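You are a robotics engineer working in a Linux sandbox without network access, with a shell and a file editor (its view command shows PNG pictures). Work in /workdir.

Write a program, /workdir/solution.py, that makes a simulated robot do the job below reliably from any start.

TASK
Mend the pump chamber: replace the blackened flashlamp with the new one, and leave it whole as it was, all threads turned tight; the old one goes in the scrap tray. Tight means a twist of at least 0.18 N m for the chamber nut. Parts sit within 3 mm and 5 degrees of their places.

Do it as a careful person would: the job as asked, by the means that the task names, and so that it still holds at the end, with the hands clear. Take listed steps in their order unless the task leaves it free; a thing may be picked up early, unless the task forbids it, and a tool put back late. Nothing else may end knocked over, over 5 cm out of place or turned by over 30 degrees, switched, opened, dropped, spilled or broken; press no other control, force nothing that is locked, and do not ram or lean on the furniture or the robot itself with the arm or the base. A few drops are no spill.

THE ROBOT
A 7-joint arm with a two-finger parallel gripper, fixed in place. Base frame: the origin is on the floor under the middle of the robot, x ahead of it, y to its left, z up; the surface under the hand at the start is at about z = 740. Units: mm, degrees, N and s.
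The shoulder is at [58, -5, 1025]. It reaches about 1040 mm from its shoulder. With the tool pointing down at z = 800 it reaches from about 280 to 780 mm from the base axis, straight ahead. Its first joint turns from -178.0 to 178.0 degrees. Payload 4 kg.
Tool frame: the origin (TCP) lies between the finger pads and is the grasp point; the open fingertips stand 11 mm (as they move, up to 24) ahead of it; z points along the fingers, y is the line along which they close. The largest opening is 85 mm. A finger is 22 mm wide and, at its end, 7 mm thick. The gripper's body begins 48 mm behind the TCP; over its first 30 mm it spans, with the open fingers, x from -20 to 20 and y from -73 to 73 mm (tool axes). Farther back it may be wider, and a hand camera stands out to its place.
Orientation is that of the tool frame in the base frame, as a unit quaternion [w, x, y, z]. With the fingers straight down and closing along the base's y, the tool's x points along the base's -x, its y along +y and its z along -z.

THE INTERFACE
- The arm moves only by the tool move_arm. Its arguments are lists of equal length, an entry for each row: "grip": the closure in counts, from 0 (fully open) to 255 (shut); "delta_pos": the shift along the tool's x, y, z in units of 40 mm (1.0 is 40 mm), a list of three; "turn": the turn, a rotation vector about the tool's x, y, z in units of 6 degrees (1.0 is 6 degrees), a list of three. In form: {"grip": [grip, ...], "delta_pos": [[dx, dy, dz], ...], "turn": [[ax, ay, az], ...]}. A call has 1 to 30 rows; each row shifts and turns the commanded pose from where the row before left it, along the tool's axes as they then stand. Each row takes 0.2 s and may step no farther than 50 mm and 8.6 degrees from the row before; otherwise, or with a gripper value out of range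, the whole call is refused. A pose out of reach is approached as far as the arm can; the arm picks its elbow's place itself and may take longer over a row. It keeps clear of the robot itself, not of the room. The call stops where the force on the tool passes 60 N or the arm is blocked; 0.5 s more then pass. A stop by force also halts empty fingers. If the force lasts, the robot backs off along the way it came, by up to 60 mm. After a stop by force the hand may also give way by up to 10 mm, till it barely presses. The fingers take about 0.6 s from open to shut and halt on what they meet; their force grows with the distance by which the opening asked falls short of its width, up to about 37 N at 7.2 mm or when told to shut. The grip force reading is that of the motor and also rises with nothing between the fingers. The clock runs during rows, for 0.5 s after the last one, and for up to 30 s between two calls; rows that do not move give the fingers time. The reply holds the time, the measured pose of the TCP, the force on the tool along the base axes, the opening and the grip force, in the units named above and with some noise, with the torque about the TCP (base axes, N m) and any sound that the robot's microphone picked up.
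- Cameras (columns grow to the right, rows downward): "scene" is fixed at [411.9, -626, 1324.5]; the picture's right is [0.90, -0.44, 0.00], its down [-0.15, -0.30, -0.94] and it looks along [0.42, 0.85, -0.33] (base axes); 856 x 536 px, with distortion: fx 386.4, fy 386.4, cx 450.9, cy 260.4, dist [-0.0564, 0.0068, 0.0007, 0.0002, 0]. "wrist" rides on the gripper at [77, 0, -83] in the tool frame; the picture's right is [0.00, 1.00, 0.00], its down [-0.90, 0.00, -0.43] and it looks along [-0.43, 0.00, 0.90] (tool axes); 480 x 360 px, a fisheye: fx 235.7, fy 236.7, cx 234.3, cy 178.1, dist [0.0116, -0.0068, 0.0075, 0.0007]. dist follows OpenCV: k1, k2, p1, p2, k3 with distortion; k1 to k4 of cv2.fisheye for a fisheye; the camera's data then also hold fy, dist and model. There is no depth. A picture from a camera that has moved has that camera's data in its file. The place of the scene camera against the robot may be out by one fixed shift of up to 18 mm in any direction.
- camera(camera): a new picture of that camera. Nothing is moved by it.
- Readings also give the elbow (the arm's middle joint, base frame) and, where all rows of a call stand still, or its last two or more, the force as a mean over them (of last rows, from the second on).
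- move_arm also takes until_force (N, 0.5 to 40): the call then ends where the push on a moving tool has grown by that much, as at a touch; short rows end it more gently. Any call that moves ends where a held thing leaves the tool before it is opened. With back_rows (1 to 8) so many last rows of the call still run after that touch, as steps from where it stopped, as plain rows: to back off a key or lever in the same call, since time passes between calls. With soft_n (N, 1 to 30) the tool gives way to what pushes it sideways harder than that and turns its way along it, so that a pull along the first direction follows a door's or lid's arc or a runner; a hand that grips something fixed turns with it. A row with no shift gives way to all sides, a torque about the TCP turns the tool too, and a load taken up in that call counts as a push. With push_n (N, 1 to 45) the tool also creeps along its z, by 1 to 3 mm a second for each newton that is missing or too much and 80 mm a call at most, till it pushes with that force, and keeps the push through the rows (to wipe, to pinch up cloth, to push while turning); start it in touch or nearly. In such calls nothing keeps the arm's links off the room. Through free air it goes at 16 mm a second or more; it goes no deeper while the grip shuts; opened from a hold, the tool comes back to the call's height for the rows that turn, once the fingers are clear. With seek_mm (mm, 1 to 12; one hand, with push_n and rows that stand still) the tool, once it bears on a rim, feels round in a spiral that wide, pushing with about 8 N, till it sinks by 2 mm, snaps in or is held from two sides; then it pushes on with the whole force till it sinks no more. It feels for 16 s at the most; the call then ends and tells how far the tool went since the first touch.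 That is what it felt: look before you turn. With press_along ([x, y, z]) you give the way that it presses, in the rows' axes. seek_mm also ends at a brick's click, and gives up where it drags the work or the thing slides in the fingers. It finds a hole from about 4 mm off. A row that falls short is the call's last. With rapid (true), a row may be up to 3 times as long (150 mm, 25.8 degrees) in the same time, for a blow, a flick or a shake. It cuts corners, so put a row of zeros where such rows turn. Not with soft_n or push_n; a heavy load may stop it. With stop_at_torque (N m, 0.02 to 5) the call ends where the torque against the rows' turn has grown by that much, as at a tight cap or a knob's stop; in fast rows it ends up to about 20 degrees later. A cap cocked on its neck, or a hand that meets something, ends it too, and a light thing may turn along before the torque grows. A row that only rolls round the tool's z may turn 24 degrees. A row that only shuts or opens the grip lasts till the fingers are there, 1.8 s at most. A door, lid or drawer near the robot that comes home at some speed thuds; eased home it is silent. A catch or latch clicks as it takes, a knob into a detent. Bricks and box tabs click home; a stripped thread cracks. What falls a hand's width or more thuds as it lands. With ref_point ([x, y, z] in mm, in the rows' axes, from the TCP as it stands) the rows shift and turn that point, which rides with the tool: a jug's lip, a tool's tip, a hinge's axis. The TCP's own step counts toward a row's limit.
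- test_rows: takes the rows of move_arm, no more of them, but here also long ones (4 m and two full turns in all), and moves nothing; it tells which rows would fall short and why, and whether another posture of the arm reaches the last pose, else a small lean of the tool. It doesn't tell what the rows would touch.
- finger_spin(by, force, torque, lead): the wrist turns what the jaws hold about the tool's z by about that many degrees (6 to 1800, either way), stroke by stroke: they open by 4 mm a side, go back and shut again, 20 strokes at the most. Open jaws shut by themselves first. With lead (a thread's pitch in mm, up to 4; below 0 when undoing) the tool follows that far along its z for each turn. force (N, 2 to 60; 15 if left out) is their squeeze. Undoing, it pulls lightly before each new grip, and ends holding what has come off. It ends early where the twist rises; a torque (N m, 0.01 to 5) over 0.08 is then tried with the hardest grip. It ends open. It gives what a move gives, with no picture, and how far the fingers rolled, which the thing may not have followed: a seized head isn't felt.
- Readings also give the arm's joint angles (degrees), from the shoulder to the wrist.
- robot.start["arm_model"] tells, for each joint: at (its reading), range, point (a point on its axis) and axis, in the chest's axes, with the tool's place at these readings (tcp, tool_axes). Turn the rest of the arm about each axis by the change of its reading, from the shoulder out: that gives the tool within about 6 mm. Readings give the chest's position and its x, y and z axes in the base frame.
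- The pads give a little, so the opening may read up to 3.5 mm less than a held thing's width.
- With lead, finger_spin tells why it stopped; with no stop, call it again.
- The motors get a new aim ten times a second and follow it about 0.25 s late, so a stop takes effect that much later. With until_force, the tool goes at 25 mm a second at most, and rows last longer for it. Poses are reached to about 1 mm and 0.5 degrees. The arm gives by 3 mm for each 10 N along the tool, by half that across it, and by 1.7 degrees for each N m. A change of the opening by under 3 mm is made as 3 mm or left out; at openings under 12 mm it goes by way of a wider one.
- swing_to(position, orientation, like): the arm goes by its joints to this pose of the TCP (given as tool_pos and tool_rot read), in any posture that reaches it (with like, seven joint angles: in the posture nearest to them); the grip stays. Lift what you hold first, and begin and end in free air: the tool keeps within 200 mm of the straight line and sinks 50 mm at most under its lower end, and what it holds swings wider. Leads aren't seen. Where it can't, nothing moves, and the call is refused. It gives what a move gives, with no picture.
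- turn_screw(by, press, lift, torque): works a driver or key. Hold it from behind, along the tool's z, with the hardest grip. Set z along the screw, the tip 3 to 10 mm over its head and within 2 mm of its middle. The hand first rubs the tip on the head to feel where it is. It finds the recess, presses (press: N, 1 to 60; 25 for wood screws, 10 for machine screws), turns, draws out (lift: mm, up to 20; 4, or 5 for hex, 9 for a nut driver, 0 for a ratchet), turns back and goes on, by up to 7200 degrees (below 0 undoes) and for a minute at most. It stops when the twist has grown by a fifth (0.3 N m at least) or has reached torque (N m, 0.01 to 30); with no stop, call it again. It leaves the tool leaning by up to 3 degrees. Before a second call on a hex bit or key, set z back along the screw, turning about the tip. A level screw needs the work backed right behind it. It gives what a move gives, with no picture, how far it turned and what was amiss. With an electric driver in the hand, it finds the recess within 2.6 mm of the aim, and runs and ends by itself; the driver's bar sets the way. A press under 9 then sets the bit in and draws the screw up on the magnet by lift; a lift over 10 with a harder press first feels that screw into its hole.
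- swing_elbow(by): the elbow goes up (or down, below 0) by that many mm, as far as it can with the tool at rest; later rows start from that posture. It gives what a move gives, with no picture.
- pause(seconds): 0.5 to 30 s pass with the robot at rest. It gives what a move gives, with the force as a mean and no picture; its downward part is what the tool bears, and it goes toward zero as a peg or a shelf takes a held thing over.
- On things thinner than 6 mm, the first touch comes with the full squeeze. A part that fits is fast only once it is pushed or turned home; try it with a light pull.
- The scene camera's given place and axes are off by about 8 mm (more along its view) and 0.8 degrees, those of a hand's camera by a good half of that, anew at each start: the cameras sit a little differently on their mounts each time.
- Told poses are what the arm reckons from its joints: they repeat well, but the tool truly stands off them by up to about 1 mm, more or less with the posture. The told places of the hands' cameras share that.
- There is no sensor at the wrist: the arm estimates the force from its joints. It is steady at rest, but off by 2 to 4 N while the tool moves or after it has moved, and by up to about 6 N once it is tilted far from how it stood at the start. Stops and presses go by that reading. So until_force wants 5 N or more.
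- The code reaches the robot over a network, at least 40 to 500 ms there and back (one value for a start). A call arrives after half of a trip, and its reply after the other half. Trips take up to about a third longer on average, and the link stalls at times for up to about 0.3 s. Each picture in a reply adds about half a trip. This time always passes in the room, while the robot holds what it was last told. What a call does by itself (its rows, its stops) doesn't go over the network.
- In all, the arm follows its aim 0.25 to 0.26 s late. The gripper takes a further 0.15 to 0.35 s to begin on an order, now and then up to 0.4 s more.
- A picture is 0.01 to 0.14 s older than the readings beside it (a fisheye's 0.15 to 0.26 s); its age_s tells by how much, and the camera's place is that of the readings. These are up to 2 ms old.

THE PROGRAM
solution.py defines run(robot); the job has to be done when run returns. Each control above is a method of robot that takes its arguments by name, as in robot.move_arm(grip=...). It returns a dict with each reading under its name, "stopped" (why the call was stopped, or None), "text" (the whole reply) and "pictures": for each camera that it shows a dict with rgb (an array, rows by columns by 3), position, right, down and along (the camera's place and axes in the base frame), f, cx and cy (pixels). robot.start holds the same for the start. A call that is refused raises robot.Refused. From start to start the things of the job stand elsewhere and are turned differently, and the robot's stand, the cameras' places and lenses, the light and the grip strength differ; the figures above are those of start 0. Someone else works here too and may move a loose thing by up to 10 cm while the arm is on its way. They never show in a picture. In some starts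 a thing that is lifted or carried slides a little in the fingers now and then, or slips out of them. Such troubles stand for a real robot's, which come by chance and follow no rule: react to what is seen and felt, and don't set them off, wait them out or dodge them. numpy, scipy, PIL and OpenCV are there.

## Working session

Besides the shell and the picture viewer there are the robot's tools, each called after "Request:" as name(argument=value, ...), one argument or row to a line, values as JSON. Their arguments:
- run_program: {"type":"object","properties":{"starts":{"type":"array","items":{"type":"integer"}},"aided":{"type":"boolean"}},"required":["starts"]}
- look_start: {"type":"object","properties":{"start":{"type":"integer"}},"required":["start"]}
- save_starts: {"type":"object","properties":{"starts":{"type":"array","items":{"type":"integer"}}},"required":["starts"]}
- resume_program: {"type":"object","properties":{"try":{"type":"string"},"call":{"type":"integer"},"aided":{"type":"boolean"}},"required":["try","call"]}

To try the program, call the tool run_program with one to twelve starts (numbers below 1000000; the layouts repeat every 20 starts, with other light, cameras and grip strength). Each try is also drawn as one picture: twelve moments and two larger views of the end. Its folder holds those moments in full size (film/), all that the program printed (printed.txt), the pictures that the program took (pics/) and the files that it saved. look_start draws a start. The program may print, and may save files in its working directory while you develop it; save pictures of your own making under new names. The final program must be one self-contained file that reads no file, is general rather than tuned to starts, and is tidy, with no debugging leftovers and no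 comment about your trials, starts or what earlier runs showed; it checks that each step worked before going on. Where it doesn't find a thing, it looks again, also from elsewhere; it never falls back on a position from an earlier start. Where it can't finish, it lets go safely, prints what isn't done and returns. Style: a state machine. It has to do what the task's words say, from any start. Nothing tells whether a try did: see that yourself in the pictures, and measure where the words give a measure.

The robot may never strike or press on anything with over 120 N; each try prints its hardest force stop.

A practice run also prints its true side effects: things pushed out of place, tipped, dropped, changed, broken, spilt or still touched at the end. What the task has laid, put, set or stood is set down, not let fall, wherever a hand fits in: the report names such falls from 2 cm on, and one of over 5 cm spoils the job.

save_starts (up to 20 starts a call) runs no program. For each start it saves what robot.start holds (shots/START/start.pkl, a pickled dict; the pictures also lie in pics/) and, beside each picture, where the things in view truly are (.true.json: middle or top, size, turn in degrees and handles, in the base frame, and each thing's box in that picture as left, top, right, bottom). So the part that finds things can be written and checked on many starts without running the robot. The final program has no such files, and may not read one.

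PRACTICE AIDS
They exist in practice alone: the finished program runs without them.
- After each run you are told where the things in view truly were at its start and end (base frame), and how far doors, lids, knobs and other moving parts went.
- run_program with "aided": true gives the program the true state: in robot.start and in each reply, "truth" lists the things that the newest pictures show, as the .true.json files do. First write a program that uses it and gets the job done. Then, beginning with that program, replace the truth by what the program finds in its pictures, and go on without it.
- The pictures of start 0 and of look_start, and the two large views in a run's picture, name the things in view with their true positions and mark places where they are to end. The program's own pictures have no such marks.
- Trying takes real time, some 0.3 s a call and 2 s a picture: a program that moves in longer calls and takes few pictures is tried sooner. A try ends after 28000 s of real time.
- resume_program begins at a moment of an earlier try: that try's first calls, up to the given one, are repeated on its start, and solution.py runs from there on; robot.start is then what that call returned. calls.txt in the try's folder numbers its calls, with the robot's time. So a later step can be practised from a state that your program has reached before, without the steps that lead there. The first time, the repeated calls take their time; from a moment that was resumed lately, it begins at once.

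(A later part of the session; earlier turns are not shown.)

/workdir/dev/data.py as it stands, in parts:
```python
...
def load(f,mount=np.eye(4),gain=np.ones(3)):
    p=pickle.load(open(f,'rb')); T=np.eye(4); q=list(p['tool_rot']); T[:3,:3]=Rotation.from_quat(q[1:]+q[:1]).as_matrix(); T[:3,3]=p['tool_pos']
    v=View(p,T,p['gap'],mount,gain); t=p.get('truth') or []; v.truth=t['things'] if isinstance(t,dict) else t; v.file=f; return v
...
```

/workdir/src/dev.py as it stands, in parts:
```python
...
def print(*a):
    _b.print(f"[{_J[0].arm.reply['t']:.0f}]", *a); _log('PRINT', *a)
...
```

```bash
cd /workdir && for d in runs/019_*; do echo "== $d $(wc -l < $d/calls.txt)"; grep -iE "left the tool|slip|thud|moved|retry|lost|Error" $d/printed.txt $d/calls.txt | cut -c1-220 | head -4; done; sed -n 1,200p dev/e12.py | cut -c1-200
```

```text
== runs/019_start1 328
== runs/019_start10 335
== runs/019_start11 350
runs/019_start11/printed.txt:STOP 447.8 stopped in row 6: the held thing left the tool; the commanded pose is now the measured one [544.5, -70.6, 825.4] 34.8
runs/019_start11/printed.txt:LOST 450.1 cover up [[0, -4, 68, 0, 35.0]] tool [544.5 -70.6 825.2] now [549. -71. 757.] -89.0 0 [740.0, 775.0]
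== runs/019_start13 337
== runs/019_start2 335
== runs/019_start3 337
runs/019_start3/printed.txt:MOVED3 395.8 new [ 497. -231.  746.] [ 445. -219.  746.] -53.0
== runs/019_start4 328
== runs/019_start5 336
== runs/019_start6 342
runs/019_start6/printed.txt:MOVED3 527.8 nut [495. -92. 747.] [493.  -9. 747.] 91.0
== runs/019_start7 328
== runs/019_start8 338
== runs/019_start9 333
class Arm2(Arm):
    def __init__(s, robot):
        Arm.__init__(s, robot); s.cp=s.p.copy(); s.cR=s.R.copy(); s.yaw=360. if s.last['joint angles'][6]>0 else 0.; s.errs=[]; s.k=0
    def sync(s):
        s.cp=s.p.copy(); s.cR=s.R.copy()
        y=Rot.from_matrix(s.R @ DOWN.T).as_euler('ZYX', degrees=True)[0]
        g=s.last['joint angles'][6]+180+math.degrees(math.atan2(s.p[1],s.p[0]))
        s.yaw=g+(y-g+180)%360-180
    def to(s,p,yaw=None,grip=None,step=30.,rest=0,**kw):
        p=np.array(p,float); yaw=s.yaw if yaw is None else yaw
        if grip is not None: s.grip=grip
        n=int(max(1,math.ceil(np.linalg.norm(p-s.cp)/step),math.ceil(abs(yaw-s.yaw)/7.5)))
        rows=[];Rc=s.cR
        for i in range(n):
            Rn=down(s.yaw+(yaw-s.yaw)*(i+1)/n)
            rv=Rot.from_matrix(Rc.T@Rn).as_rotvec(degrees=True); rv*=min(1,8.5/max(1e-9,np.linalg.norm(rv)))
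            rows.append(((Rc.T@(p-s.cp)/n/40).tolist(),(rv/6).tolist())); Rc=Rc@Rot.from_rotvec(rv,degrees=True).as_matrix()
        rows += [([0, 0, 0], [0, 0, 0])] * rest
        for i in range(0, len(rows), 30):
            c = rows[i:i + 30]
            r = s.take(s.robot.move_arm(grip=[s.grip] * len(c), delta_pos=[a for a, b in c], turn=[b for a, b in c], **kw))
            if r['stopped']:
                if 'changed by as much' not in r['stopped']: print('STOP',r['t'],r['stopped'],r['tool_pos'],r['finger_gap'])
                s.sync(); return r
        s.errs.append(np.r_[s.p-p,Rot.from_matrix(s.R@Rc.T).as_rotvec(degrees=True),rest])
        s.cp=p+0.2*(s.p-p); s.cR=Rot.from_rotvec(0.2*Rot.from_matrix(s.R@Rc.T).as_rotvec()).as_matrix()@Rc; s.yaw=yaw
        return r
    def take(s,r):
        extra=[k for k in r if 'sound' in k or 'hear' in k]
        if extra: print('SOUND',r.get('t'),[(k,r[k]) for k in extra])
        return Arm.take(s,r)
    def see(s,tag,key=None,near=None):
        s.k+=1; T=s.snap(f'{s.k:03d}_{tag}')['truth']
        if key is None: return
        c=[t for t in T if key in t['name'] and 'centre' in t]
        if not c or (key=='nut' and len(c)<2):
            T=s.robot.camera(camera='scene')['truth']; c+=[t for t in T if key in t['name'] and 'centre' in t]
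        if not c: raise RuntimeError('not seen '+key)
        if near is not None: c.sort(key=lambda t:np.linalg.norm(np.array(t['centre'])[:2]-near[:2]))
        t=c[0]; t['c']=np.array(t['centre']); return t
SPEC={'nut':(19,45,26),'cover':(22,70,50),'refl':(18,55,36),'black':(19.5,24,9.5),'new':(19.5,30,9.5)}
def near_yaw(y,period,mid=180): return mid+(y-mid+period/2)%period-period/2
def pick(a,key,guess):
    dz,op,w=SPEC[key]
    for it in range(5):
        a.to([a.cp[0],a.cp[1],max(a.cp[2],860)]); a.to([guess[0],guess[1],870],grip=0,rest=2); t=a.see('find_'+key,key,guess)
        if np.linalg.norm(t['c'][:2]-guess[:2])>5: print('MOVED',a.last['t'],key,guess,t['c'],t['yaw'],t['tilt'])
        if t['c'][2]<730 or (t['tilt']>30 and key in('cover','refl','nut')): print(t); raise RuntimeError('bad pose')
        yaw=a.yaw if key=='nut' else near_yaw(t['yaw'],180,170)
        if key=='new' and t['c'][0]>C[0]+60: yaw=near_yaw(t['yaw'],180,0)%360
        a.to(t['c']+[0,0,dz+55],yaw,grip=G(op),rest=2) if np.linalg.norm(t['c'][:2]-guess[:2])<5 and abs(yaw-a.yaw)<5 else (a.to([t['c'][0],t['c'][1],870],yaw),a.to(t['c']+[0,0,dz+55],yaw,grip=G(op),r
        t2=a.see('hover_'+key,key,t['c']); guess=t2['c']
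        if np.linalg.norm(t2['c']-t['c'])>3: print('MOVED2',a.last['t'],key,t['c'],t2['c'],t2['yaw']); continue
        a.to(t['c']+[0,0,dz],step=15,rest=2); t2=a.see('at_'+key,key,t['c']); guess=t2['c']
        if np.linalg.norm(t2['c']-t['c'])>3: print('MOVED3',a.last['t'],key,t['c'],t2['c'],t2['yaw']); continue
        a.still(1,grip=255); return a.see('shut_'+key,key,t['c'])
def carry(a,key,dest,yaw,seat=False):
    dz,op,w=SPEC[key]; log=[]
    def chk(tag):
        t=a.see(tag+'_'+key,key,a.p); off=a.R.T@(t['c']-a.p); log.append(np.round(off).astype(int).tolist()+[t['tilt'],t['foot_top_z'][1]-t['foot_top_z'][0]])
        if a.last['finger_gap']<w-4 or np.linalg.norm(off)>45:
            a.still(4,grip=G(op)); t=a.see('lost_'+key,key,a.p); a.snap(f'{a.k:03d}_scene','scene'); print('LOST',a.last['t'],key,tag,log,'tool',a.p,'now',t['c'],t['yaw'],t['tilt'],t['foot_top_z']); r
        return t,off
    H=880 if key=='cover' else 850
    for tag,p,y in (('up',[a.cp[0],a.cp[1],H],None),('over',[dest[0],dest[1],H],yaw),('pre',np.array(dest)+[0,0,dz+(38 if key=='cover' else 32 if key=='refl' else 22)],yaw)):
        a.to(p,y,step=10 if tag!='over' else 25,rest=2); t,off=chk(tag)
        if off is None: return t['c']
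    o=a.R@off; o[0]=0
    for i in range(4):
        a.to(np.array(dest)-o+[0,0,a.cp[2]-dest[2]+o[2]],rest=2)
        if not seat or np.linalg.norm(a.errs[-1][:2])<0.4: break
    a.to(np.array(dest)-o-[0,0,5],step=2,until_force=6); t,off=chk('down')
    a.still(1,grip=G(min(op,w+14))); a.to(a.cp+[0,0,50],rest=2); t=a.see('left_'+key,key,np.array(dest))
    print(key,log,'end',t['c']-dest,t['yaw'],t['tilt'])
    return None if np.linalg.norm(t['c']-dest)<(3 if seat else 15) else t['c']
def move(a,key,src,dest,yaw,seat=False):
    for i in range(4):
        t=pick(a,key,np.array(src,float))
        if key=='new': yaw=90 if math.cos(math.radians(t['yaw']+180-a.yaw))>0 else 270
        src=carry(a,key,np.array(dest,float),yaw,seat)
        if src is None: return
    raise RuntimeError('failed '+key)
def run(robot):
    global C
    a=Arm2(robot); T=robot.start['truth']
    C=np.array([t for t in T if 'cover' in t['name']][0]['centre']); C[2]=0
    L=[t for t in T if 'new' in t['name']][0]['centre']
    try:
        ys=(270,180,90) if a.yaw>180 else (90,180,270)
        a.to(C+[0,0,1000],ys[0],rest=2); a.see('high')
        for y in ys:
            x=down(y)[:,0]
            a.to(C-70*x+[0,0,900],y,rest=2); a.see('cal')
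            a.to(C-(0 if y!=180 else 30)*x+[0,0,850],y,rest=2); a.see('cal')
        a.to(C+[0,0,980],rest=2); a.see('high')
        a.to(C+[0,0,840],grip=255,rest=2); a.see('cal'); a.to(C+[0,0,815],step=1.5,until_force=6); print('touch',a.p[2]); a.to(C+[0,0,860])
        park={-1:C+[-95,-122,747],1:C+[-95,122,747]}
        for sgn in (-1,1):
            N=C+[0,81*sgn,0]; y=90 if sgn>0 else 270
            a.to([a.cp[0],a.cp[1],860]); a.to(N+[0,0,860],y,grip=G(45),rest=2); a.see('onstud_nut'); a.to(N+[0,0,860],50); a.to(N+[0,0,827.5])
            for i in range(9):
                a.still(1,grip=255); roll(a,-260,-0.7 if i<8 else 0); a.still(1,grip=G(36))
                if i<8: roll(a,260)
            a.sync(); a.to(N+[0,0,870]); a.to(N+[0,0,870],y)
            move(a,'nut',N+[0,0,814],park[sgn],y)
        a.to([a.cp[0],a.cp[1],870])
        move(a,'cover',C+[0,0,783],C+[-95,0,757.5],90)
        a.to([a.cp[0],a.cp[1],870]); a.to(C+[0,100,950],rest=2); tray=a.see('high','tray')
        lamp=a.see('high','new'); print('lamp',L,lamp['c'],'tray',tray['c']-C); L=lamp['c']
        cands=[C+[u,v,755] for u,v in((100,60),(100,-60),(-95,190),(-95,-190))]
        RP=max(cands,key=lambda p:min(np.linalg.norm(p-L)-61,np.linalg.norm(p-tray['c'])-90,70))
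        move(a,'refl',C+[0,0,779],RP,90)
        a.to([a.cp[0],a.cp[1],870]); a.to([tray['c'][0]-20,tray['c'][1],900],90,rest=2); t2=a.see('tray','tray')
        if np.linalg.norm(t2['c']-tray['c'])>3: print('TRAY MOVED',tray['c'],t2['c'])
        move(a,'black',C+[0,0,780],[t2['c'][0],t2['c'][1],750],near_yaw(t2['yaw'],180,90))
        move(a,'new',L,C+[0,0,780],90,True)
        a.to([a.cp[0],a.cp[1],870],90)
        move(a,'refl',RP,C+[0,0,779],90,True)
        move(a,'cover',C+[-95,0,757.5],C+[0,0,783.5],90,True)
        for sgn in (1,-1):
            y=90 if sgn>0 else 270
            a.to([a.cp[0],a.cp[1],880],y)
            move(a,'nut',park[sgn],C+[0,81*sgn,814],y,True)
    except RuntimeError as e: print('FAIL',e)
    E=np.array(a.errs); np.save('errs.npy',E); print('err sd',np.round(E[E[:,6]>0].std(0),2))
```

```bash
cd /workdir && grep -lE "FAIL|LOST|left the tool|floor" runs/*/printed.txt; grep -E "FAIL|LOST|left the tool|floor" runs/*/printed.txt | cut -c1-250; grep -h cover runs/019_start11/printed.txt | cut -c1-250; head -5 runs/019_start11/calls.txt; python3 - <<'E'
import sys; sys.path.insert(0,'dev')
import glob,pickle
for f in sorted(glob.glob('runs/02*/0*.pkl')):
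    p=pickle.load(open(f,'rb'))
    for t in p.get('truth') or []:
        if 'cover' in t['name'] and t['centre'][2]<730: print(f,t)
E
```

```text
runs/019_start11/printed.txt
runs/019_start11/printed.txt:STOP 447.8 stopped in row 6: the held thing left the tool; the commanded pose is now the measured one [544.5, -70.6, 825.4] 34.8
runs/019_start11/printed.txt:LOST 450.1 cover up [[0, -4, 68, 0, 35.0]] tool [544.5 -70.6 825.2] now [549. -71. 757.] -89.0 0 [740.0, 775.0]
cover [[1, 0, 22, 0, 35.0], [1, 0, 29, 0, 36.0], [0, 0, 29, 0, 36.0], [1, 0, 29, 0, 35.0]] end [ 0.  -1.  -0.5] -90.0 0
LOST 450.1 cover up [[0, -4, 68, 0, 35.0]] tool [544.5 -70.6 825.2] now [549. -71. 757.] -89.0 0 [740.0, 775.0]
cover [[0, 0, 21, 0, 35.0], [0, 0, 22, 0, 37.0], [0, 0, 21, 0, 36.0], [0, 0, 21, 0, 35.0]] end [ 1.   0.  -0.5] -90.0 0
1 3.4 s move_arm
2 3.5 s camera
3 5.5 s move_arm
4 5.6 s camera
5 7.3 s move_arm
```

```bash
cd /workdir && for d in runs/019_*; do echo "$d: $(grep -hE '^(nut|cover|refl|black|new) ' $d/printed.txt | sed -e 's/\[\[/[/;s/\]\] end/] end/' | python3 -c "
import sys,re
out=[]
for l in sys.stdin:
    k=l.split()[0]; L=[eval(x) for x in re.findall(r'\[[^\]]*,[^\]]*\]',l)]
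    out.append(k[:3]+':'+'/'.join(f'{a[0]},{a[2]}' for a in (L[0],L[2])))
print(' '.join(out))
")"; done
```

```text
runs/019_start1: nut:-1,20/-1,20 nut:0,19/0,19 cov:0,21/0,21 ref:0,18/1,17 bla:0,20/1,20 new:1,18/0,18 ref:0,17/-1,18 cov:1,21/0,21 nut:0,19/1,19 nut:-1,20/0,20
runs/019_start10: nut:0,19/0,18 nut:0,18/0,18 cov:0,22/0,22 ref:0,18/1,18 bla:0,20/0,20 new:1,19/1,20 ref:0,18/0,18 cov:0,21/1,22 nut:0,19/0,19 nut:0,20/0,20
runs/019_start11: nut:0,19/0,19 nut:1,20/1,20 cov:1,22/0,29 ref:0,17/0,18 bla:1,19/1,19 new:0,19/0,19 ref:0,19/0,19 cov:0,21/0,21 nut:0,19/0,20 nut:-1,20/-1,20
runs/019_start13: nut:0,19/0,19 nut:1,20/0,20 cov:0,21/0,22 ref:0,18/0,18 bla:0,20/0,20 new:-1,20/0,21 ref:1,18/0,18 cov:1,21/1,22 nut:1,19/0,19 nut:0,19/0,19
runs/019_start2: nut:0,20/0,20 nut:0,19/0,20 cov:0,22/1,21 ref:0,18/0,18 bla:0,20/0,19 new:-1,19/-1,19 ref:0,18/1,17 cov:0,21/0,21 nut:0,20/0,20 nut:0,19/0,19
runs/019_start3: nut:-1,19/0,19 nut:0,19/-1,19 cov:0,21/0,21 ref:-1,19/-1,18 bla:1,20/0,20 new:0,20/0,20 ref:0,18/0,18 cov:0,22/-1,22 nut:0,19/0,19 nut:0,18/0,19
runs/019_start4: nut:0,19/1,19 nut:0,20/0,19 cov:1,21/0,22 ref:0,18/0,18 bla:0,19/1,19 new:0,19/0,19 ref:0,18/0,18 cov:0,21/0,22 nut:-1,19/0,18 nut:0,19/0,19
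runs/019_start5: nut:0,19/1,18 nut:0,20/0,20 cov:0,22/0,22 ref:1,18/1,18 bla:0,19/0,20 new:-1,19/0,19 ref:0,19/-1,19 cov:0,22/-1,22 nut:-1,19/-2,19 nut:-1,19/0,19
runs/019_start6: nut:0,19/0,19 nut:0,20/0,19 cov:0,21/0,22 ref:0,18/0,18 bla:1,20/1,20 new:1,19/0,19 ref:1,17/0,18 cov:0,22/-1,22 nut:0,20/0,20 nut:0,19/0,19
runs/019_start7: nut:0,19/-1,19 nut:0,19/0,19 cov:-1,21/-1,21 ref:0,18/0,17 bla:0,20/0,19 new:1,19/1,19 ref:0,18/0,19 cov:0,22/0,22 nut:0,20/1,20 nut:0,20/1,19
runs/019_start8: nut:-1,19/0,18 nut:0,19/-1,19 cov:0,21/0,22 ref:0,18/0,18 bla:0,20/0,19 new:0,19/-1,19 ref:-1,19/0,18 cov:0,21/1,21 nut:1,19/1,20 nut:0,19/1,19
runs/019_start9: nut:0,19/0,20 nut:0,19/0,19 cov:0,22/1,21 ref:1,18/1,17 bla:1,19/0,19 new:0,19/1,20 ref:0,18/0,18 cov:-1,23/-1,22 nut:-1,19/-1,20 nut:0,19/0,19
```

```bash
cd /workdir && for d in runs/00[5-9]* runs/01[0-8]*; do echo "== $d calls $(wc -l < $d/calls.txt) $(tail -1 $d/calls.txt)"; tail -2 $d/printed.txt | cut -c1-200; done; ls runs/018_start0/film
```

```text
== runs/005_start0 calls 117 117 430.8 s camera
      {'name': 'chamber nut', 'centre': [440.0, 61.0, 844.0], 'size': [26.0, 26.0, 14.0], 'yaw': 85.0, 'tilt': 0, 'foot_top_z': [837.0, 851.0]}
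      {'name': 'chamber nut', 'centre': [339.0, -101.0, 747.0], 'size': [26.0, 26.0, 14.0], 'yaw': -92.0, 'tilt': 0, 'foot_top_z': [740.0, 754.0]}
== runs/006_start0 calls 148 148 474.0 s move_arm
      ceramic reflector [440.0, -20.0, 779.0] [81.0, 36.0, 30.0] -90.0 0 [764.0, 794.0]
      blackened flashlamp [440.0, -20.0, 780.0] [122.0, 12.0, 12.0] -90.0 0 [774.0, 786.0]
== runs/007_start0 calls 201 201 543.0 s move_arm
touch t 522.7 p [436.0, 218.9, 768.4] ypr [127.0, 0.2, 0.2] F [0.4, 0.8, 6.7] T [-0.18, 0.22, 0.2] gap 9.2 24.5 J [62, 50, 50, 110, -52, 47, -36] {'stopped': 'stopped in row 11: the force on the tool 
      blackened flashlamp [434.0, 218.0, 750.0] [122.0, 12.0, 12.0] -53.0 8 [743.0, 757.0]
== runs/008_start0 calls 284 284 658.8 s camera
      chamber nut [340.0, -149.0, 747.0] [26.0, 26.0, 14.0] 144.0 0 [740.0, 754.0]
      chamber nut [440.0, -101.0, 814.0] [26.0, 26.0, 14.0] -92.0 0 [807.0, 821.0]
== runs/009_start0 calls 357 357 896.0 s camera
roll t 895.8 p [441.2, -100.0, 824.9] ypr [44.9, 0.0, -0.1] F [1.69, 1.86, 0.88] T [-0.41, 0.15, 0.29] gap 25.9 37.0 J [10, 33, 35, 115, -29, 40, -92] {}
      nut [440.0, -101.0, 808.0] -113.0 0
== runs/010_start0 calls 455 455 912.0 s camera
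      chamber nut [340.0, -149.0, 747.0] [26.0, 26.0, 14.0] 144.0 0 [740.0, 754.0]
      chamber nut [440.0, -99.0, 824.0] [26.0, 26.0, 14.0] -96.0 0 [817.0, 831.0]
== runs/011_start0 calls 349 349 766.9 s camera
None
      chamber cover [441.0, -21.0, 855.0] [188.0, 50.0, 35.0] -90.0 0 [837.0, 874.0]
== runs/012_start0 calls 346 346 766.1 s camera
chest axes: [[1.0, 0.0, -0.0001], [0.0, 1.0, 0.0], [0.0001, 0.0, 1.0]]
      chamber cover [440.0, -21.0, 853.0] [188.0, 50.0, 35.0] -90.0 0 [836.0, 871.0]
== runs/013_start0 calls 351 351 772.4 s camera
None
      chamber cover [439.0, -20.0, 821.0] [188.0, 50.0, 35.0] -90.0 0 [803.0, 839.0]
== runs/014_start0 calls 352 352 767.5 s camera
      chamber cover [440.0, -21.0, 856.0] [188.0, 50.0, 35.0] -90.0 0 [838.0, 874.0]
      chamber cover [440.0, -21.0, 856.0] [188.0, 50.0, 35.0] -90.0 0 [838.0, 874.0]
== runs/015_start0 calls 355 355 770.9 s camera
      chamber cover [440.0, -19.0, 821.0] [188.0, 50.0, 35.0] -90.0 0 [803.0, 839.0]
      chamber cover [440.0, -19.0, 821.0] [188.0, 50.0, 35.0] -90.0 0 [803.0, 839.0]
== runs/016_start0 calls 356 356 772.0 s camera
      chamber cover [440.0, -20.0, 822.0] [188.0, 50.0, 35.0] -90.0 1 [803.0, 840.0]
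      chamber cover [440.0, -20.0, 822.0] [188.0, 50.0, 35.0] -90.0 1 [803.0, 840.0]
== runs/017_start0 calls 357 357 773.1 s camera
      chamber cover [440.0, -20.0, 822.0] [188.0, 50.0, 35.0] -90.0 1 [803.0, 840.0]
      chamber cover [440.0, -20.0, 822.0] [188.0, 50.0, 35.0] -90.0 1 [803.0, 840.0]
== runs/018_start0 calls 570 570 993.7 s move_arm
10 [[0, 0, -23, 0], [-1, -1, -24, 0], [0, -1, -23, 0], [0, -2, -24, 0], [-1, -1, -24, 0], [0, 0, -24, 0]]
11 [[0, 0, -23, 1], [0, 0, -23, 0], [0, -1, -24, 0], [0, 0, -23, 0], [0, 0, -24, 0], [-1, 0, -23, 0]]
00_761s.png
01_801s.png
02_801s.png
03_844s.png
04_844s.png
05_890s.png
06_890s.png
07_938s.png
08_938s.png
09_987s.png
10_987s.png
11_994s.png
```

```bash
cd /workdir && grep -n "cover" runs/010_start0/printed.txt | cut -c1-160 | head -30; grep -nE "sound|thud|left" runs/01[01]_start0/printed.txt | cut -c1-300 | head; sed -n 1,12p runs/010_start0/printed.txt | cut -c1-220
```

```text
31:      chamber cover [201.0, 45.0, 63.0] [188.0, 50.0, 35.0] -101.0 180 [46.0, 81.0]
42:      chamber cover [201.0, 45.0, 63.0] [188.0, 50.0, 35.0] -101.0 180 [46.0, 81.0]
45:      chamber cover [201.0, 45.0, 63.0] [188.0, 50.0, 35.0] -101.0 180 [46.0, 81.0]
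      new flashlamp [440.0, -21.0, 850.0] [122.0, 12.0, 12.0] -90.0 0 [843.0, 856.0]
new (1, 0, 0) from [ 1.  -0.3] stop [1.4 0. ] 806.5 [1.4, 0.9, 1.4]
new (-1, 0, 0) from [-1.3 -0.3] stop [-1.5  0.4] 806.9 [1.5, 1.5, 1.8]
new (2, 0, 0) from [ 1.9 -0.6] stop [ 1.7 -0.9] 806.9 [2.2, 2.5, 2.1]
new (-2, 0, 0) from [-2.3 -0.3] stop [-1.8 -0.7] 806.8 [1.8, 1.9, 2.3]
new (3, 0, 0) from [3.3 0.2] stop [2.3 0.1] 806.6 [0.8, 0.5, 1.7]
new (0, 1, 0) from [0.1 1.4] stop [0.3 1.6] 801.6 [1.2, 0.3, 3.5]
new (0, -1, 0) from [-0.2 -1.2] stop [-0.2 -1.2] 807.3 [1.2, 2.2, 2.4]
new (0, 2, 0) from [0.  2.4] stop [0.  2.4] 801.2 [0.7, -0.4, 2.1]
new (0, -2, 0) from [ 0.1 -2.5] stop [ 0.6 -2.5] 806.9 [0.1, 0.8, 2.8]
new (0, 3, 0) from [0.7 2.4] stop [1.2 3.1] 808.2 [2.3, 0.8, 1.6]
new (0, -3, 0) from [-0.3 -2.8] stop [ 0.8 -3.6] 808.4 [1.9, 1.1, 1.9]
```

```bash
cd /workdir && sed -n 13,48p runs/010_start0/printed.txt | cut -c1-220; awk '/^def run/,0' runs/010_start0/solution.py | cut -c1-220; grep -n "def pick\|def grab\|def take" -A8 runs/010_start0/solution.py | cut -c1-200 | head -50; ls runs/010_start0/film
```

```text
      new flashlamp [440.0, -25.0, 796.0] [122.0, 12.0, 12.0] -90.0 1 [789.0, 802.0]
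touch t 634.4 p [440.8, -20.5, 808.2] ypr [89.8, 0.3, -0.0] F [0.6, 1.5, 2.8] T [-0.18, 0.25, 0.1] gap 9.5 37.5 J [40, 47, 66, 119, -56, 54, -32] {'stopped': 'stopped in row 15: the force on the tool changed by as much a
      new flashlamp [439.0, -22.0, 784.0] [122.0, 12.0, 12.0] -91.0 12 [773.0, 795.0]
      ceramic reflector [439.0, -20.0, 808.0] [81.0, 36.0, 30.0] -90.0 1 [793.0, 823.0]
refl (1, 0, 0) from [ 1.  -0.4] stop [ 1.  -0.7] 804.9 [3.5, 0.8, 1.5]
refl (-1, 0, 0) from [-1.3 -0.1] stop [-1.5 -0.5] 804.9 [1.0, 1.1, 1.7]
refl (2, 0, 0) from [ 1.7 -0.3] stop [2.8 0. ] 804.7 [1.3, 0.8, 2.9]
refl (-2, 0, 0) from [-2.3  0.6] stop [-2.4  0.8] 804.6 [0.9, 1.3, 2.2]
refl (3, 0, 0) from [3.  0.3] stop [3.3 0.2] 804.5 [-0.2, 1.1, 1.5]
refl (0, 1, 0) from [0.  0.6] stop [0.4 0.4] 802.8 [3.0, 0.5, 3.7]
refl (0, 2, 0) from [-0.5  2.3] stop [0.2 1.7] 803.0 [1.5, 0.8, 3.4]
refl (0, -2, 0) from [-0.3 -2.2] stop [-0.2 -1.9] 804.8 [2.6, 0.8, 2.3]
refl (0, 4, 0) from [0.9 3.9] stop [0.1 3.8] 802.6 [0.3, 1.2, 2.2]
refl (0, -4, 0) from [ 0.6 -3.8] stop [-0.1 -4.4] 804.6 [1.7, -0.4, 1.5]
      ceramic reflector [440.0, -24.0, 807.0] [81.0, 36.0, 30.0] -90.0 0 [792.0, 822.0]
touch t 752.3 p [440.0, -20.4, 802.7] ypr [89.8, 0.2, -0.0] F [2.1, -0.4, 3.0] T [0.16, 0.32, 0.18] gap 36.0 36.6 J [36, 44, 59, 119, -52, 48, -36] {'stopped': 'stopped in row 30: the force on the tool changed by as much
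      new flashlamp [439.0, -23.0, 784.0] [122.0, 12.0, 12.0] -91.0 12 [773.0, 795.0]
      ceramic reflector [440.0, -21.0, 780.0] [81.0, 36.0, 30.0] -90.0 2 [764.0, 796.0]
      chamber cover [201.0, 45.0, 63.0] [188.0, 50.0, 35.0] -101.0 180 [46.0, 81.0]
chamber c (0.7, 0, 0) from [0.8 0.3] stop [0.9 0.2] 819.2 [0.0, 1.2, 2.2]
chamber c (-0.7, 0, 0) from [-0.6  0.6] stop [0.3 0.3] 819.3 [1.2, 2.0, 8.3]
chamber c (1.4, 0, 0) from [ 1.8 -0.1] stop [ 1.6 -0.3] 819.3 [2.2, 1.2, 2.9]
chamber c (-1.4, 0, 0) from [-1.5  0. ] stop [-1.8  0.4] 819.3 [1.8, 1.6, 3.1]
chamber c (2.2, 0, 0) from [ 2.  -0.2] stop [ 1.7 -0.2] 819.3 [0.2, 0.6, 0.8]
chamber c (0, 0.7, 0) from [0.  0.4] stop [0.2 0.8] 819.6 [1.3, 1.3, 2.4]
chamber c (0, -0.7, 0) from [-0.2 -1.1] stop [-0.2 -0.7] 819.2 [1.0, 1.7, 1.6]
chamber c (0, 1.4, 0) from [-0.3  1.1] stop [-0.1  1.7] 819.4 [1.8, 0.5, 1.3]
chamber c (0, -1.4, 0) from [-0.7 -1.4] stop [-0.1 -1.7] 819.4 [2.2, 1.4, 2.7]
chamber c (0, 2.2, 0) from [0.1 2.5] stop [0.1 2.3] 819.1 [1.3, -0.6, 1.6]
      chamber cover [201.0, 45.0, 63.0] [188.0, 50.0, 35.0] -101.0 180 [46.0, 81.0]
touch t 830.1 p [439.7, -20.5, 819.2] ypr [90.0, 0.0, 0.0] F [0.8, 0.9, 2.5] T [0.13, 0.13, 0.12] gap 0.0 23.9 J [35, 40, 57, 118, -47, 48, -40] {'stopped': 'stopped in row 9: the force on the tool changed by as much as 
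      ceramic reflector [440.0, -19.0, 780.0] [81.0, 36.0, 30.0] -90.0 2 [764.0, 796.0]
      chamber cover [201.0, 45.0, 63.0] [188.0, 50.0, 35.0] -101.0 180 [46.0, 81.0]
      chamber nut [340.0, -149.0, 747.0] [26.0, 26.0, 14.0] 144.0 0 [740.0, 754.0]
      chamber nut [440.0, -102.0, 825.0] [26.0, 26.0, 14.0] -95.0 0 [818.0, 832.0]
nut (0.7, 0, 0) from [ 1.  -0.6] stop [0.3 0.5] 833.3 [1.4, 1.4, 1.0]
def run(robot):
    a = Arm(robot, 0)
    Y=down(90); C=np.array([440,-20])
    a.go([500,-60,880], down(160), grip=G(35)); L=down(237)
    a.go([567,-98,880], L)
    a.fine([567,-98,766], L); a.still(1,grip=255)
    a.go([567,-98,870], L); a.go([500,-60,870], down(160)); a.go([440,-20,870], Y); a.truth('l3',('new',))
    probe(a,C,816,795,[(1,0,0),(-1,0,0),(2,0,0),(-2,0,0),(3,0,0),(0,1,0),(0,-1,0),(0,2,0),(0,-2,0),(0,3,0),(0,-3,0)],'new')
    a.fine([440,-20,820], Y)
    a.go([440,-20,790], Y, step=1, until_force=6); a.brief('touch')
    a.still(1,grip=G(24)); a.go([440,-20,860], Y, grip=G(55)); a.truth('l5',('new',))
    a.go([341,135,860], Y); a.fine([341,135,776], Y); a.still(1,grip=255); a.go([341,135,870], Y); a.go([440,-20,870], Y); a.fine([440,-20,830], Y); a.truth('m1',('refl',))
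    probe(a,C,828,795,[(1,0,0),(-1,0,0),(2,0,0),(-2,0,0),(3,0,0),(0,1,0),(0,2,0),(0,-2,0),(0,4,0),(0,-4,0)],'refl')
    a.fine([440,-20,830], Y)
    a.go([440,-20,790], Y, step=1, until_force=6); a.brief('touch')
    a.still(1,grip=G(55)); a.go([440,-20,860], Y, grip=G(70)); a.truth('m2',('refl','new'))
    a.go([340,-20,860], Y); a.fine([340,-20,782], Y); a.still(1,grip=255); a.go([340,-20,880], Y); a.go([440,-20,880], Y); a.fine([440,-20,845], Y); a.truth('n1',('chamber c',))
    probe(a,C,828,803,[(0.7,0,0),(-0.7,0,0),(1.4,0,0),(-1.4,0,0),(2.2,0,0),(0,0.7,0),(0,-0.7,0),(0,1.4,0),(0,-1.4,0),(0,2.2,0)],'chamber c')
    a.fine([440,-20,826], Y)
    a.go([440,-20,800], Y, step=1, until_force=6); a.brief('touch')
    a.still(1,grip=G(70)); a.go([440,-20,860], Y); a.truth('n3',('chamber c','refl'))
    a.go([339,-101,860], Y, grip=G(45)); a.fine([339,-101,766], Y); a.still(1,grip=255); a.go([339,-101,860], Y);  a.go([440,-101,860], Y); a.fine([440,-101,845], Y); a.truth('o1',('nut',))
    probe(a,np.array([440,-101]),845,826,[(0.7,0,0),(-0.7,0,0),(1.4,0,0),(-1.4,0,0),(0,0.7,0),(0,-0.7,0),(0,1.4,0),(0,-1.4,0),(2.2,0,0),(0,2.2,0),(3,0,0),(0,3,0)],'nut')
14:    def take(s, r):
15-        s.last = r
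16-        if 'tool_pos' in r:
17-            s.p = np.array(r['tool_pos'], float); q = list(r['tool_rot'])
18-            s.R = Rot.from_quat(q[1:] + q[:1]).as_matrix()
19-        return r
20-    def show(s, tag=''):
21-        r = s.last
22-        print(tag, {k: v for k, v in r.items() if k not in ('pictures', 'text', 'truth', 'chest position', 'chest axes', 'elbow', 'arm_model')}, list(r.get('pictures', {}) or {}))
00_540s.png
01_570s.png
02_601s.png
03_634s.png
04_672s.png
05_708s.png
06_708s.png
07_746s.png
08_786s.png
09_828s.png
10_873s.png
11_912s.png
```

```bash
cd /workdir && python3 -c "
import cv2,numpy as np
ims=[cv2.imread(f'runs/010_start0/film/{n}.png') for n in ('07_746s','08_786s')]
print(ims[0].shape)
cv2.imwrite('v/a.png',np.hstack(ims))
"; sed -n 340,360p runs/010_start0/calls.txt | tr '\n' ';'
```

```text
(400, 640, 3)
340 759.8 s move_arm;341 760.9 s move_arm;342 762.9 s move_arm;343 764.3 s move_arm;344 765.8 s move_arm;345 767.0 s move_arm;346 768.1 s move_arm;347 769.1 s move_arm;348 770.2 s move_arm;349 771.2 s move_arm;350 771.4 s camera;351 772.5 s move_arm;352 774.9 s move_arm;353 775.9 s move_arm;354 777.0 s move_arm;355 778.0 s move_arm;356 779.1 s move_arm;357 781.5 s move_arm;358 782.5 s move_arm;359 783.6 s move_arm;360 785.9 s move_arm;
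```

View /workdir/v/a.png

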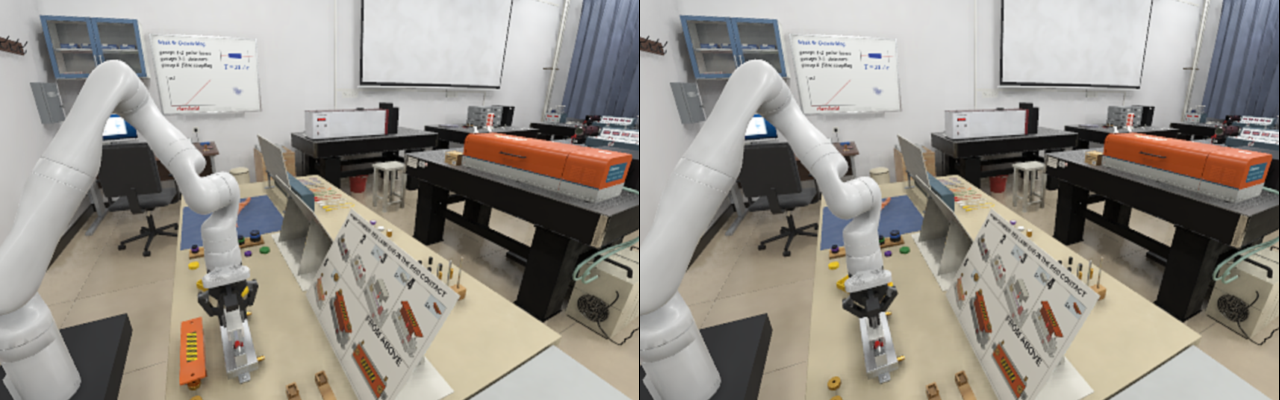

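```bash
cd /workdir && python3 - <<'E'
import pickle,glob,json,numpy as np
s=pickle.load(open('shots/0/start.pkl','rb'))
am=s['arm_model']
print([ (j['at'],j['range']) for j in (am['joints'] if 'joints' in am else am)] if not isinstance(am,dict) or 'joints' in am else am)
for n in range(20):
    s=pickle.load(open(f'shots/{n}/start.pkl','rb'))
    T=[]
    for f in glob.glob(f'shots/{n}/pics/*.true.json'): T+=json.load(open(f))['things']
    g=lambda k:[t for t in T if k in t['name'] and 'centre' in t][0]
    C=np.array(g('cover')['centre'])
    print(n,C[:2],'lamp',(np.array(g('new')['centre'])-C)[:2],g('new')['yaw'],'tray',(np.array(g('tray')['centre'])-C)[:2],g('tray')['yaw'],'J7',s['joint angles'][-1], np.round(s['tool_pos']))
E
```

```text
{'at': [-21.55, 35.4, -54.95, 78.5, 28.78, 80.45, 147.21], 'range': [[-175.0, 175.0], [-126.0, 126.0], [-175.0, 175.0], [2.0, 145.0], [-175.0, 175.0], [-117.0, 117.0], [-175.0, 175.0]], 'point': [[60.0, 0.0, -128.4], [58.0, -5.0, 0.0], [169.0, -55.7, 171.5], [279.8, -95.5, 346.0], [449.9, 21.1, 314.9], [537.6, 77.9, 297.6], [537.9, 78.2, 130.2]], 'axis': [[0.0, 0.0, 1.0], [0.3673, 0.9301, 0.0], [-0.5388, 0.2127, -0.8152], [-0.4098, 0.7793, 0.4742], [-0.8287, -0.5353, 0.1635], [-0.5427, 0.8399, -0.0009], [-0.0025, -0.0006, 1.0]], 'slides': [False, False, False, False, False, False, False], 'tcp': [538.2, 78.2, -11.9], 'tool_axes': [[-1.0, -0.0013, -0.0025], [-0.0013, 1.0, 0.0006], [0.0025, 0.0006, -1.0]]}
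0 [440. -20.] lamp [127. -78.] 57.0 tray [ -5. 239.] -53.0 J7 147.2 [ 538.   78. 1013.]Traceback (most recent call last):
  File "<stdin>", line 11, in <module>
  File "<stdin>", line 9, in <lambda>
IndexError: list index out of range
```

```bash
cd /workdir && python3 - <<'E'
import pickle,glob,json,numpy as np
for n in range(20):
    s=pickle.load(open(f'shots/{n}/start.pkl','rb'))
    T=[]
    for f in glob.glob(f'shots/{n}/pics/*.true.json'): T+=json.load(open(f))['things']
    g=lambda k:([t for t in T if k in t['name'] and 'centre' in t] or [dict(centre=[np.nan]*3,yaw=0)])[0]
    C=np.array(g('cover')['centre'])
    print(n,C[:2],'lamp',(np.array(g('new')['centre'])-C)[:2],g('new')['yaw'],'tray',(np.array(g('tray')['centre'])-C)[:2],g('tray')['yaw'],'J7',s['joint angles'][-1])
E
```

```text
0 [440. -20.] lamp [127. -78.] 57.0 tray [ -5. 239.] -53.0 J7 147.2
1 [490. -20.] lamp [  -4. -303.] 136.0 tray [nan nan] 0 J7 -136.1
2 [490. -20.] lamp [95.  5.] 114.0 tray [nan nan] 0 J7 -150.1
3 [540. -20.] lamp [ -43. -211.] -63.0 tray [119. 269.] -94.0 J7 133.7
4 [490. -20.] lamp [  28. -153.] -1.0 tray [112. 185.] -73.0 J7 -150.3
5 [540.  30.] lamp [  79. -150.] 58.0 tray [nan nan] 0 J7 -149.8
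6 [590.  30.] lamp [ -73. -179.] -116.0 tray [nan nan] 0 J7 -135.7
7 [540. -20.] lamp [ -46. -179.] 80.0 tray [nan nan] 0 J7 -149.8
8 [540.  80.] lamp [110. -57.] 147.0 tray [ 84. 274.] -83.0 J7 141.0
9 [540.  80.] lamp [132. -26.] -77.0 tray [nan nan] 0 J7 -143.0
10 [540. -20.] lamp [  91. -100.] -136.0 tray [nan nan] 0 J7 133.0
11 [640. -70.] lamp [  12. -196.] 116.0 tray [nan nan] 0 J7 -140.8
12 [540. -70.] lamp [121. -15.] 175.0 tray [nan nan] 0 J7 -137.7
13 [440.  30.] lamp [126. -22.] -87.0 tray [ 61. 264.] -98.0 J7 143.4
14 [590.  30.] lamp [130. -91.] -96.0 tray [nan nan] 0 J7 -138.5
15 [540. -20.] lamp [ -51. -256.] 58.0 tray [nan nan] 0 J7 -135.0
16 [490. -20.] lamp [ -11. -153.] 36.0 tray [ 65. 241.] -70.0 J7 -150.0
17 [440.  30.] lamp [ -59. -140.] -5.0 tray [nan nan] 0 J7 -138.6
18 [440. -20.] lamp [131.  56.] 134.0 tray [nan nan] 0 J7 -137.1
19 [540. -70.] lamp [125. -62.] 81.0 tray [nan nan] 0 J7 -148.6
```

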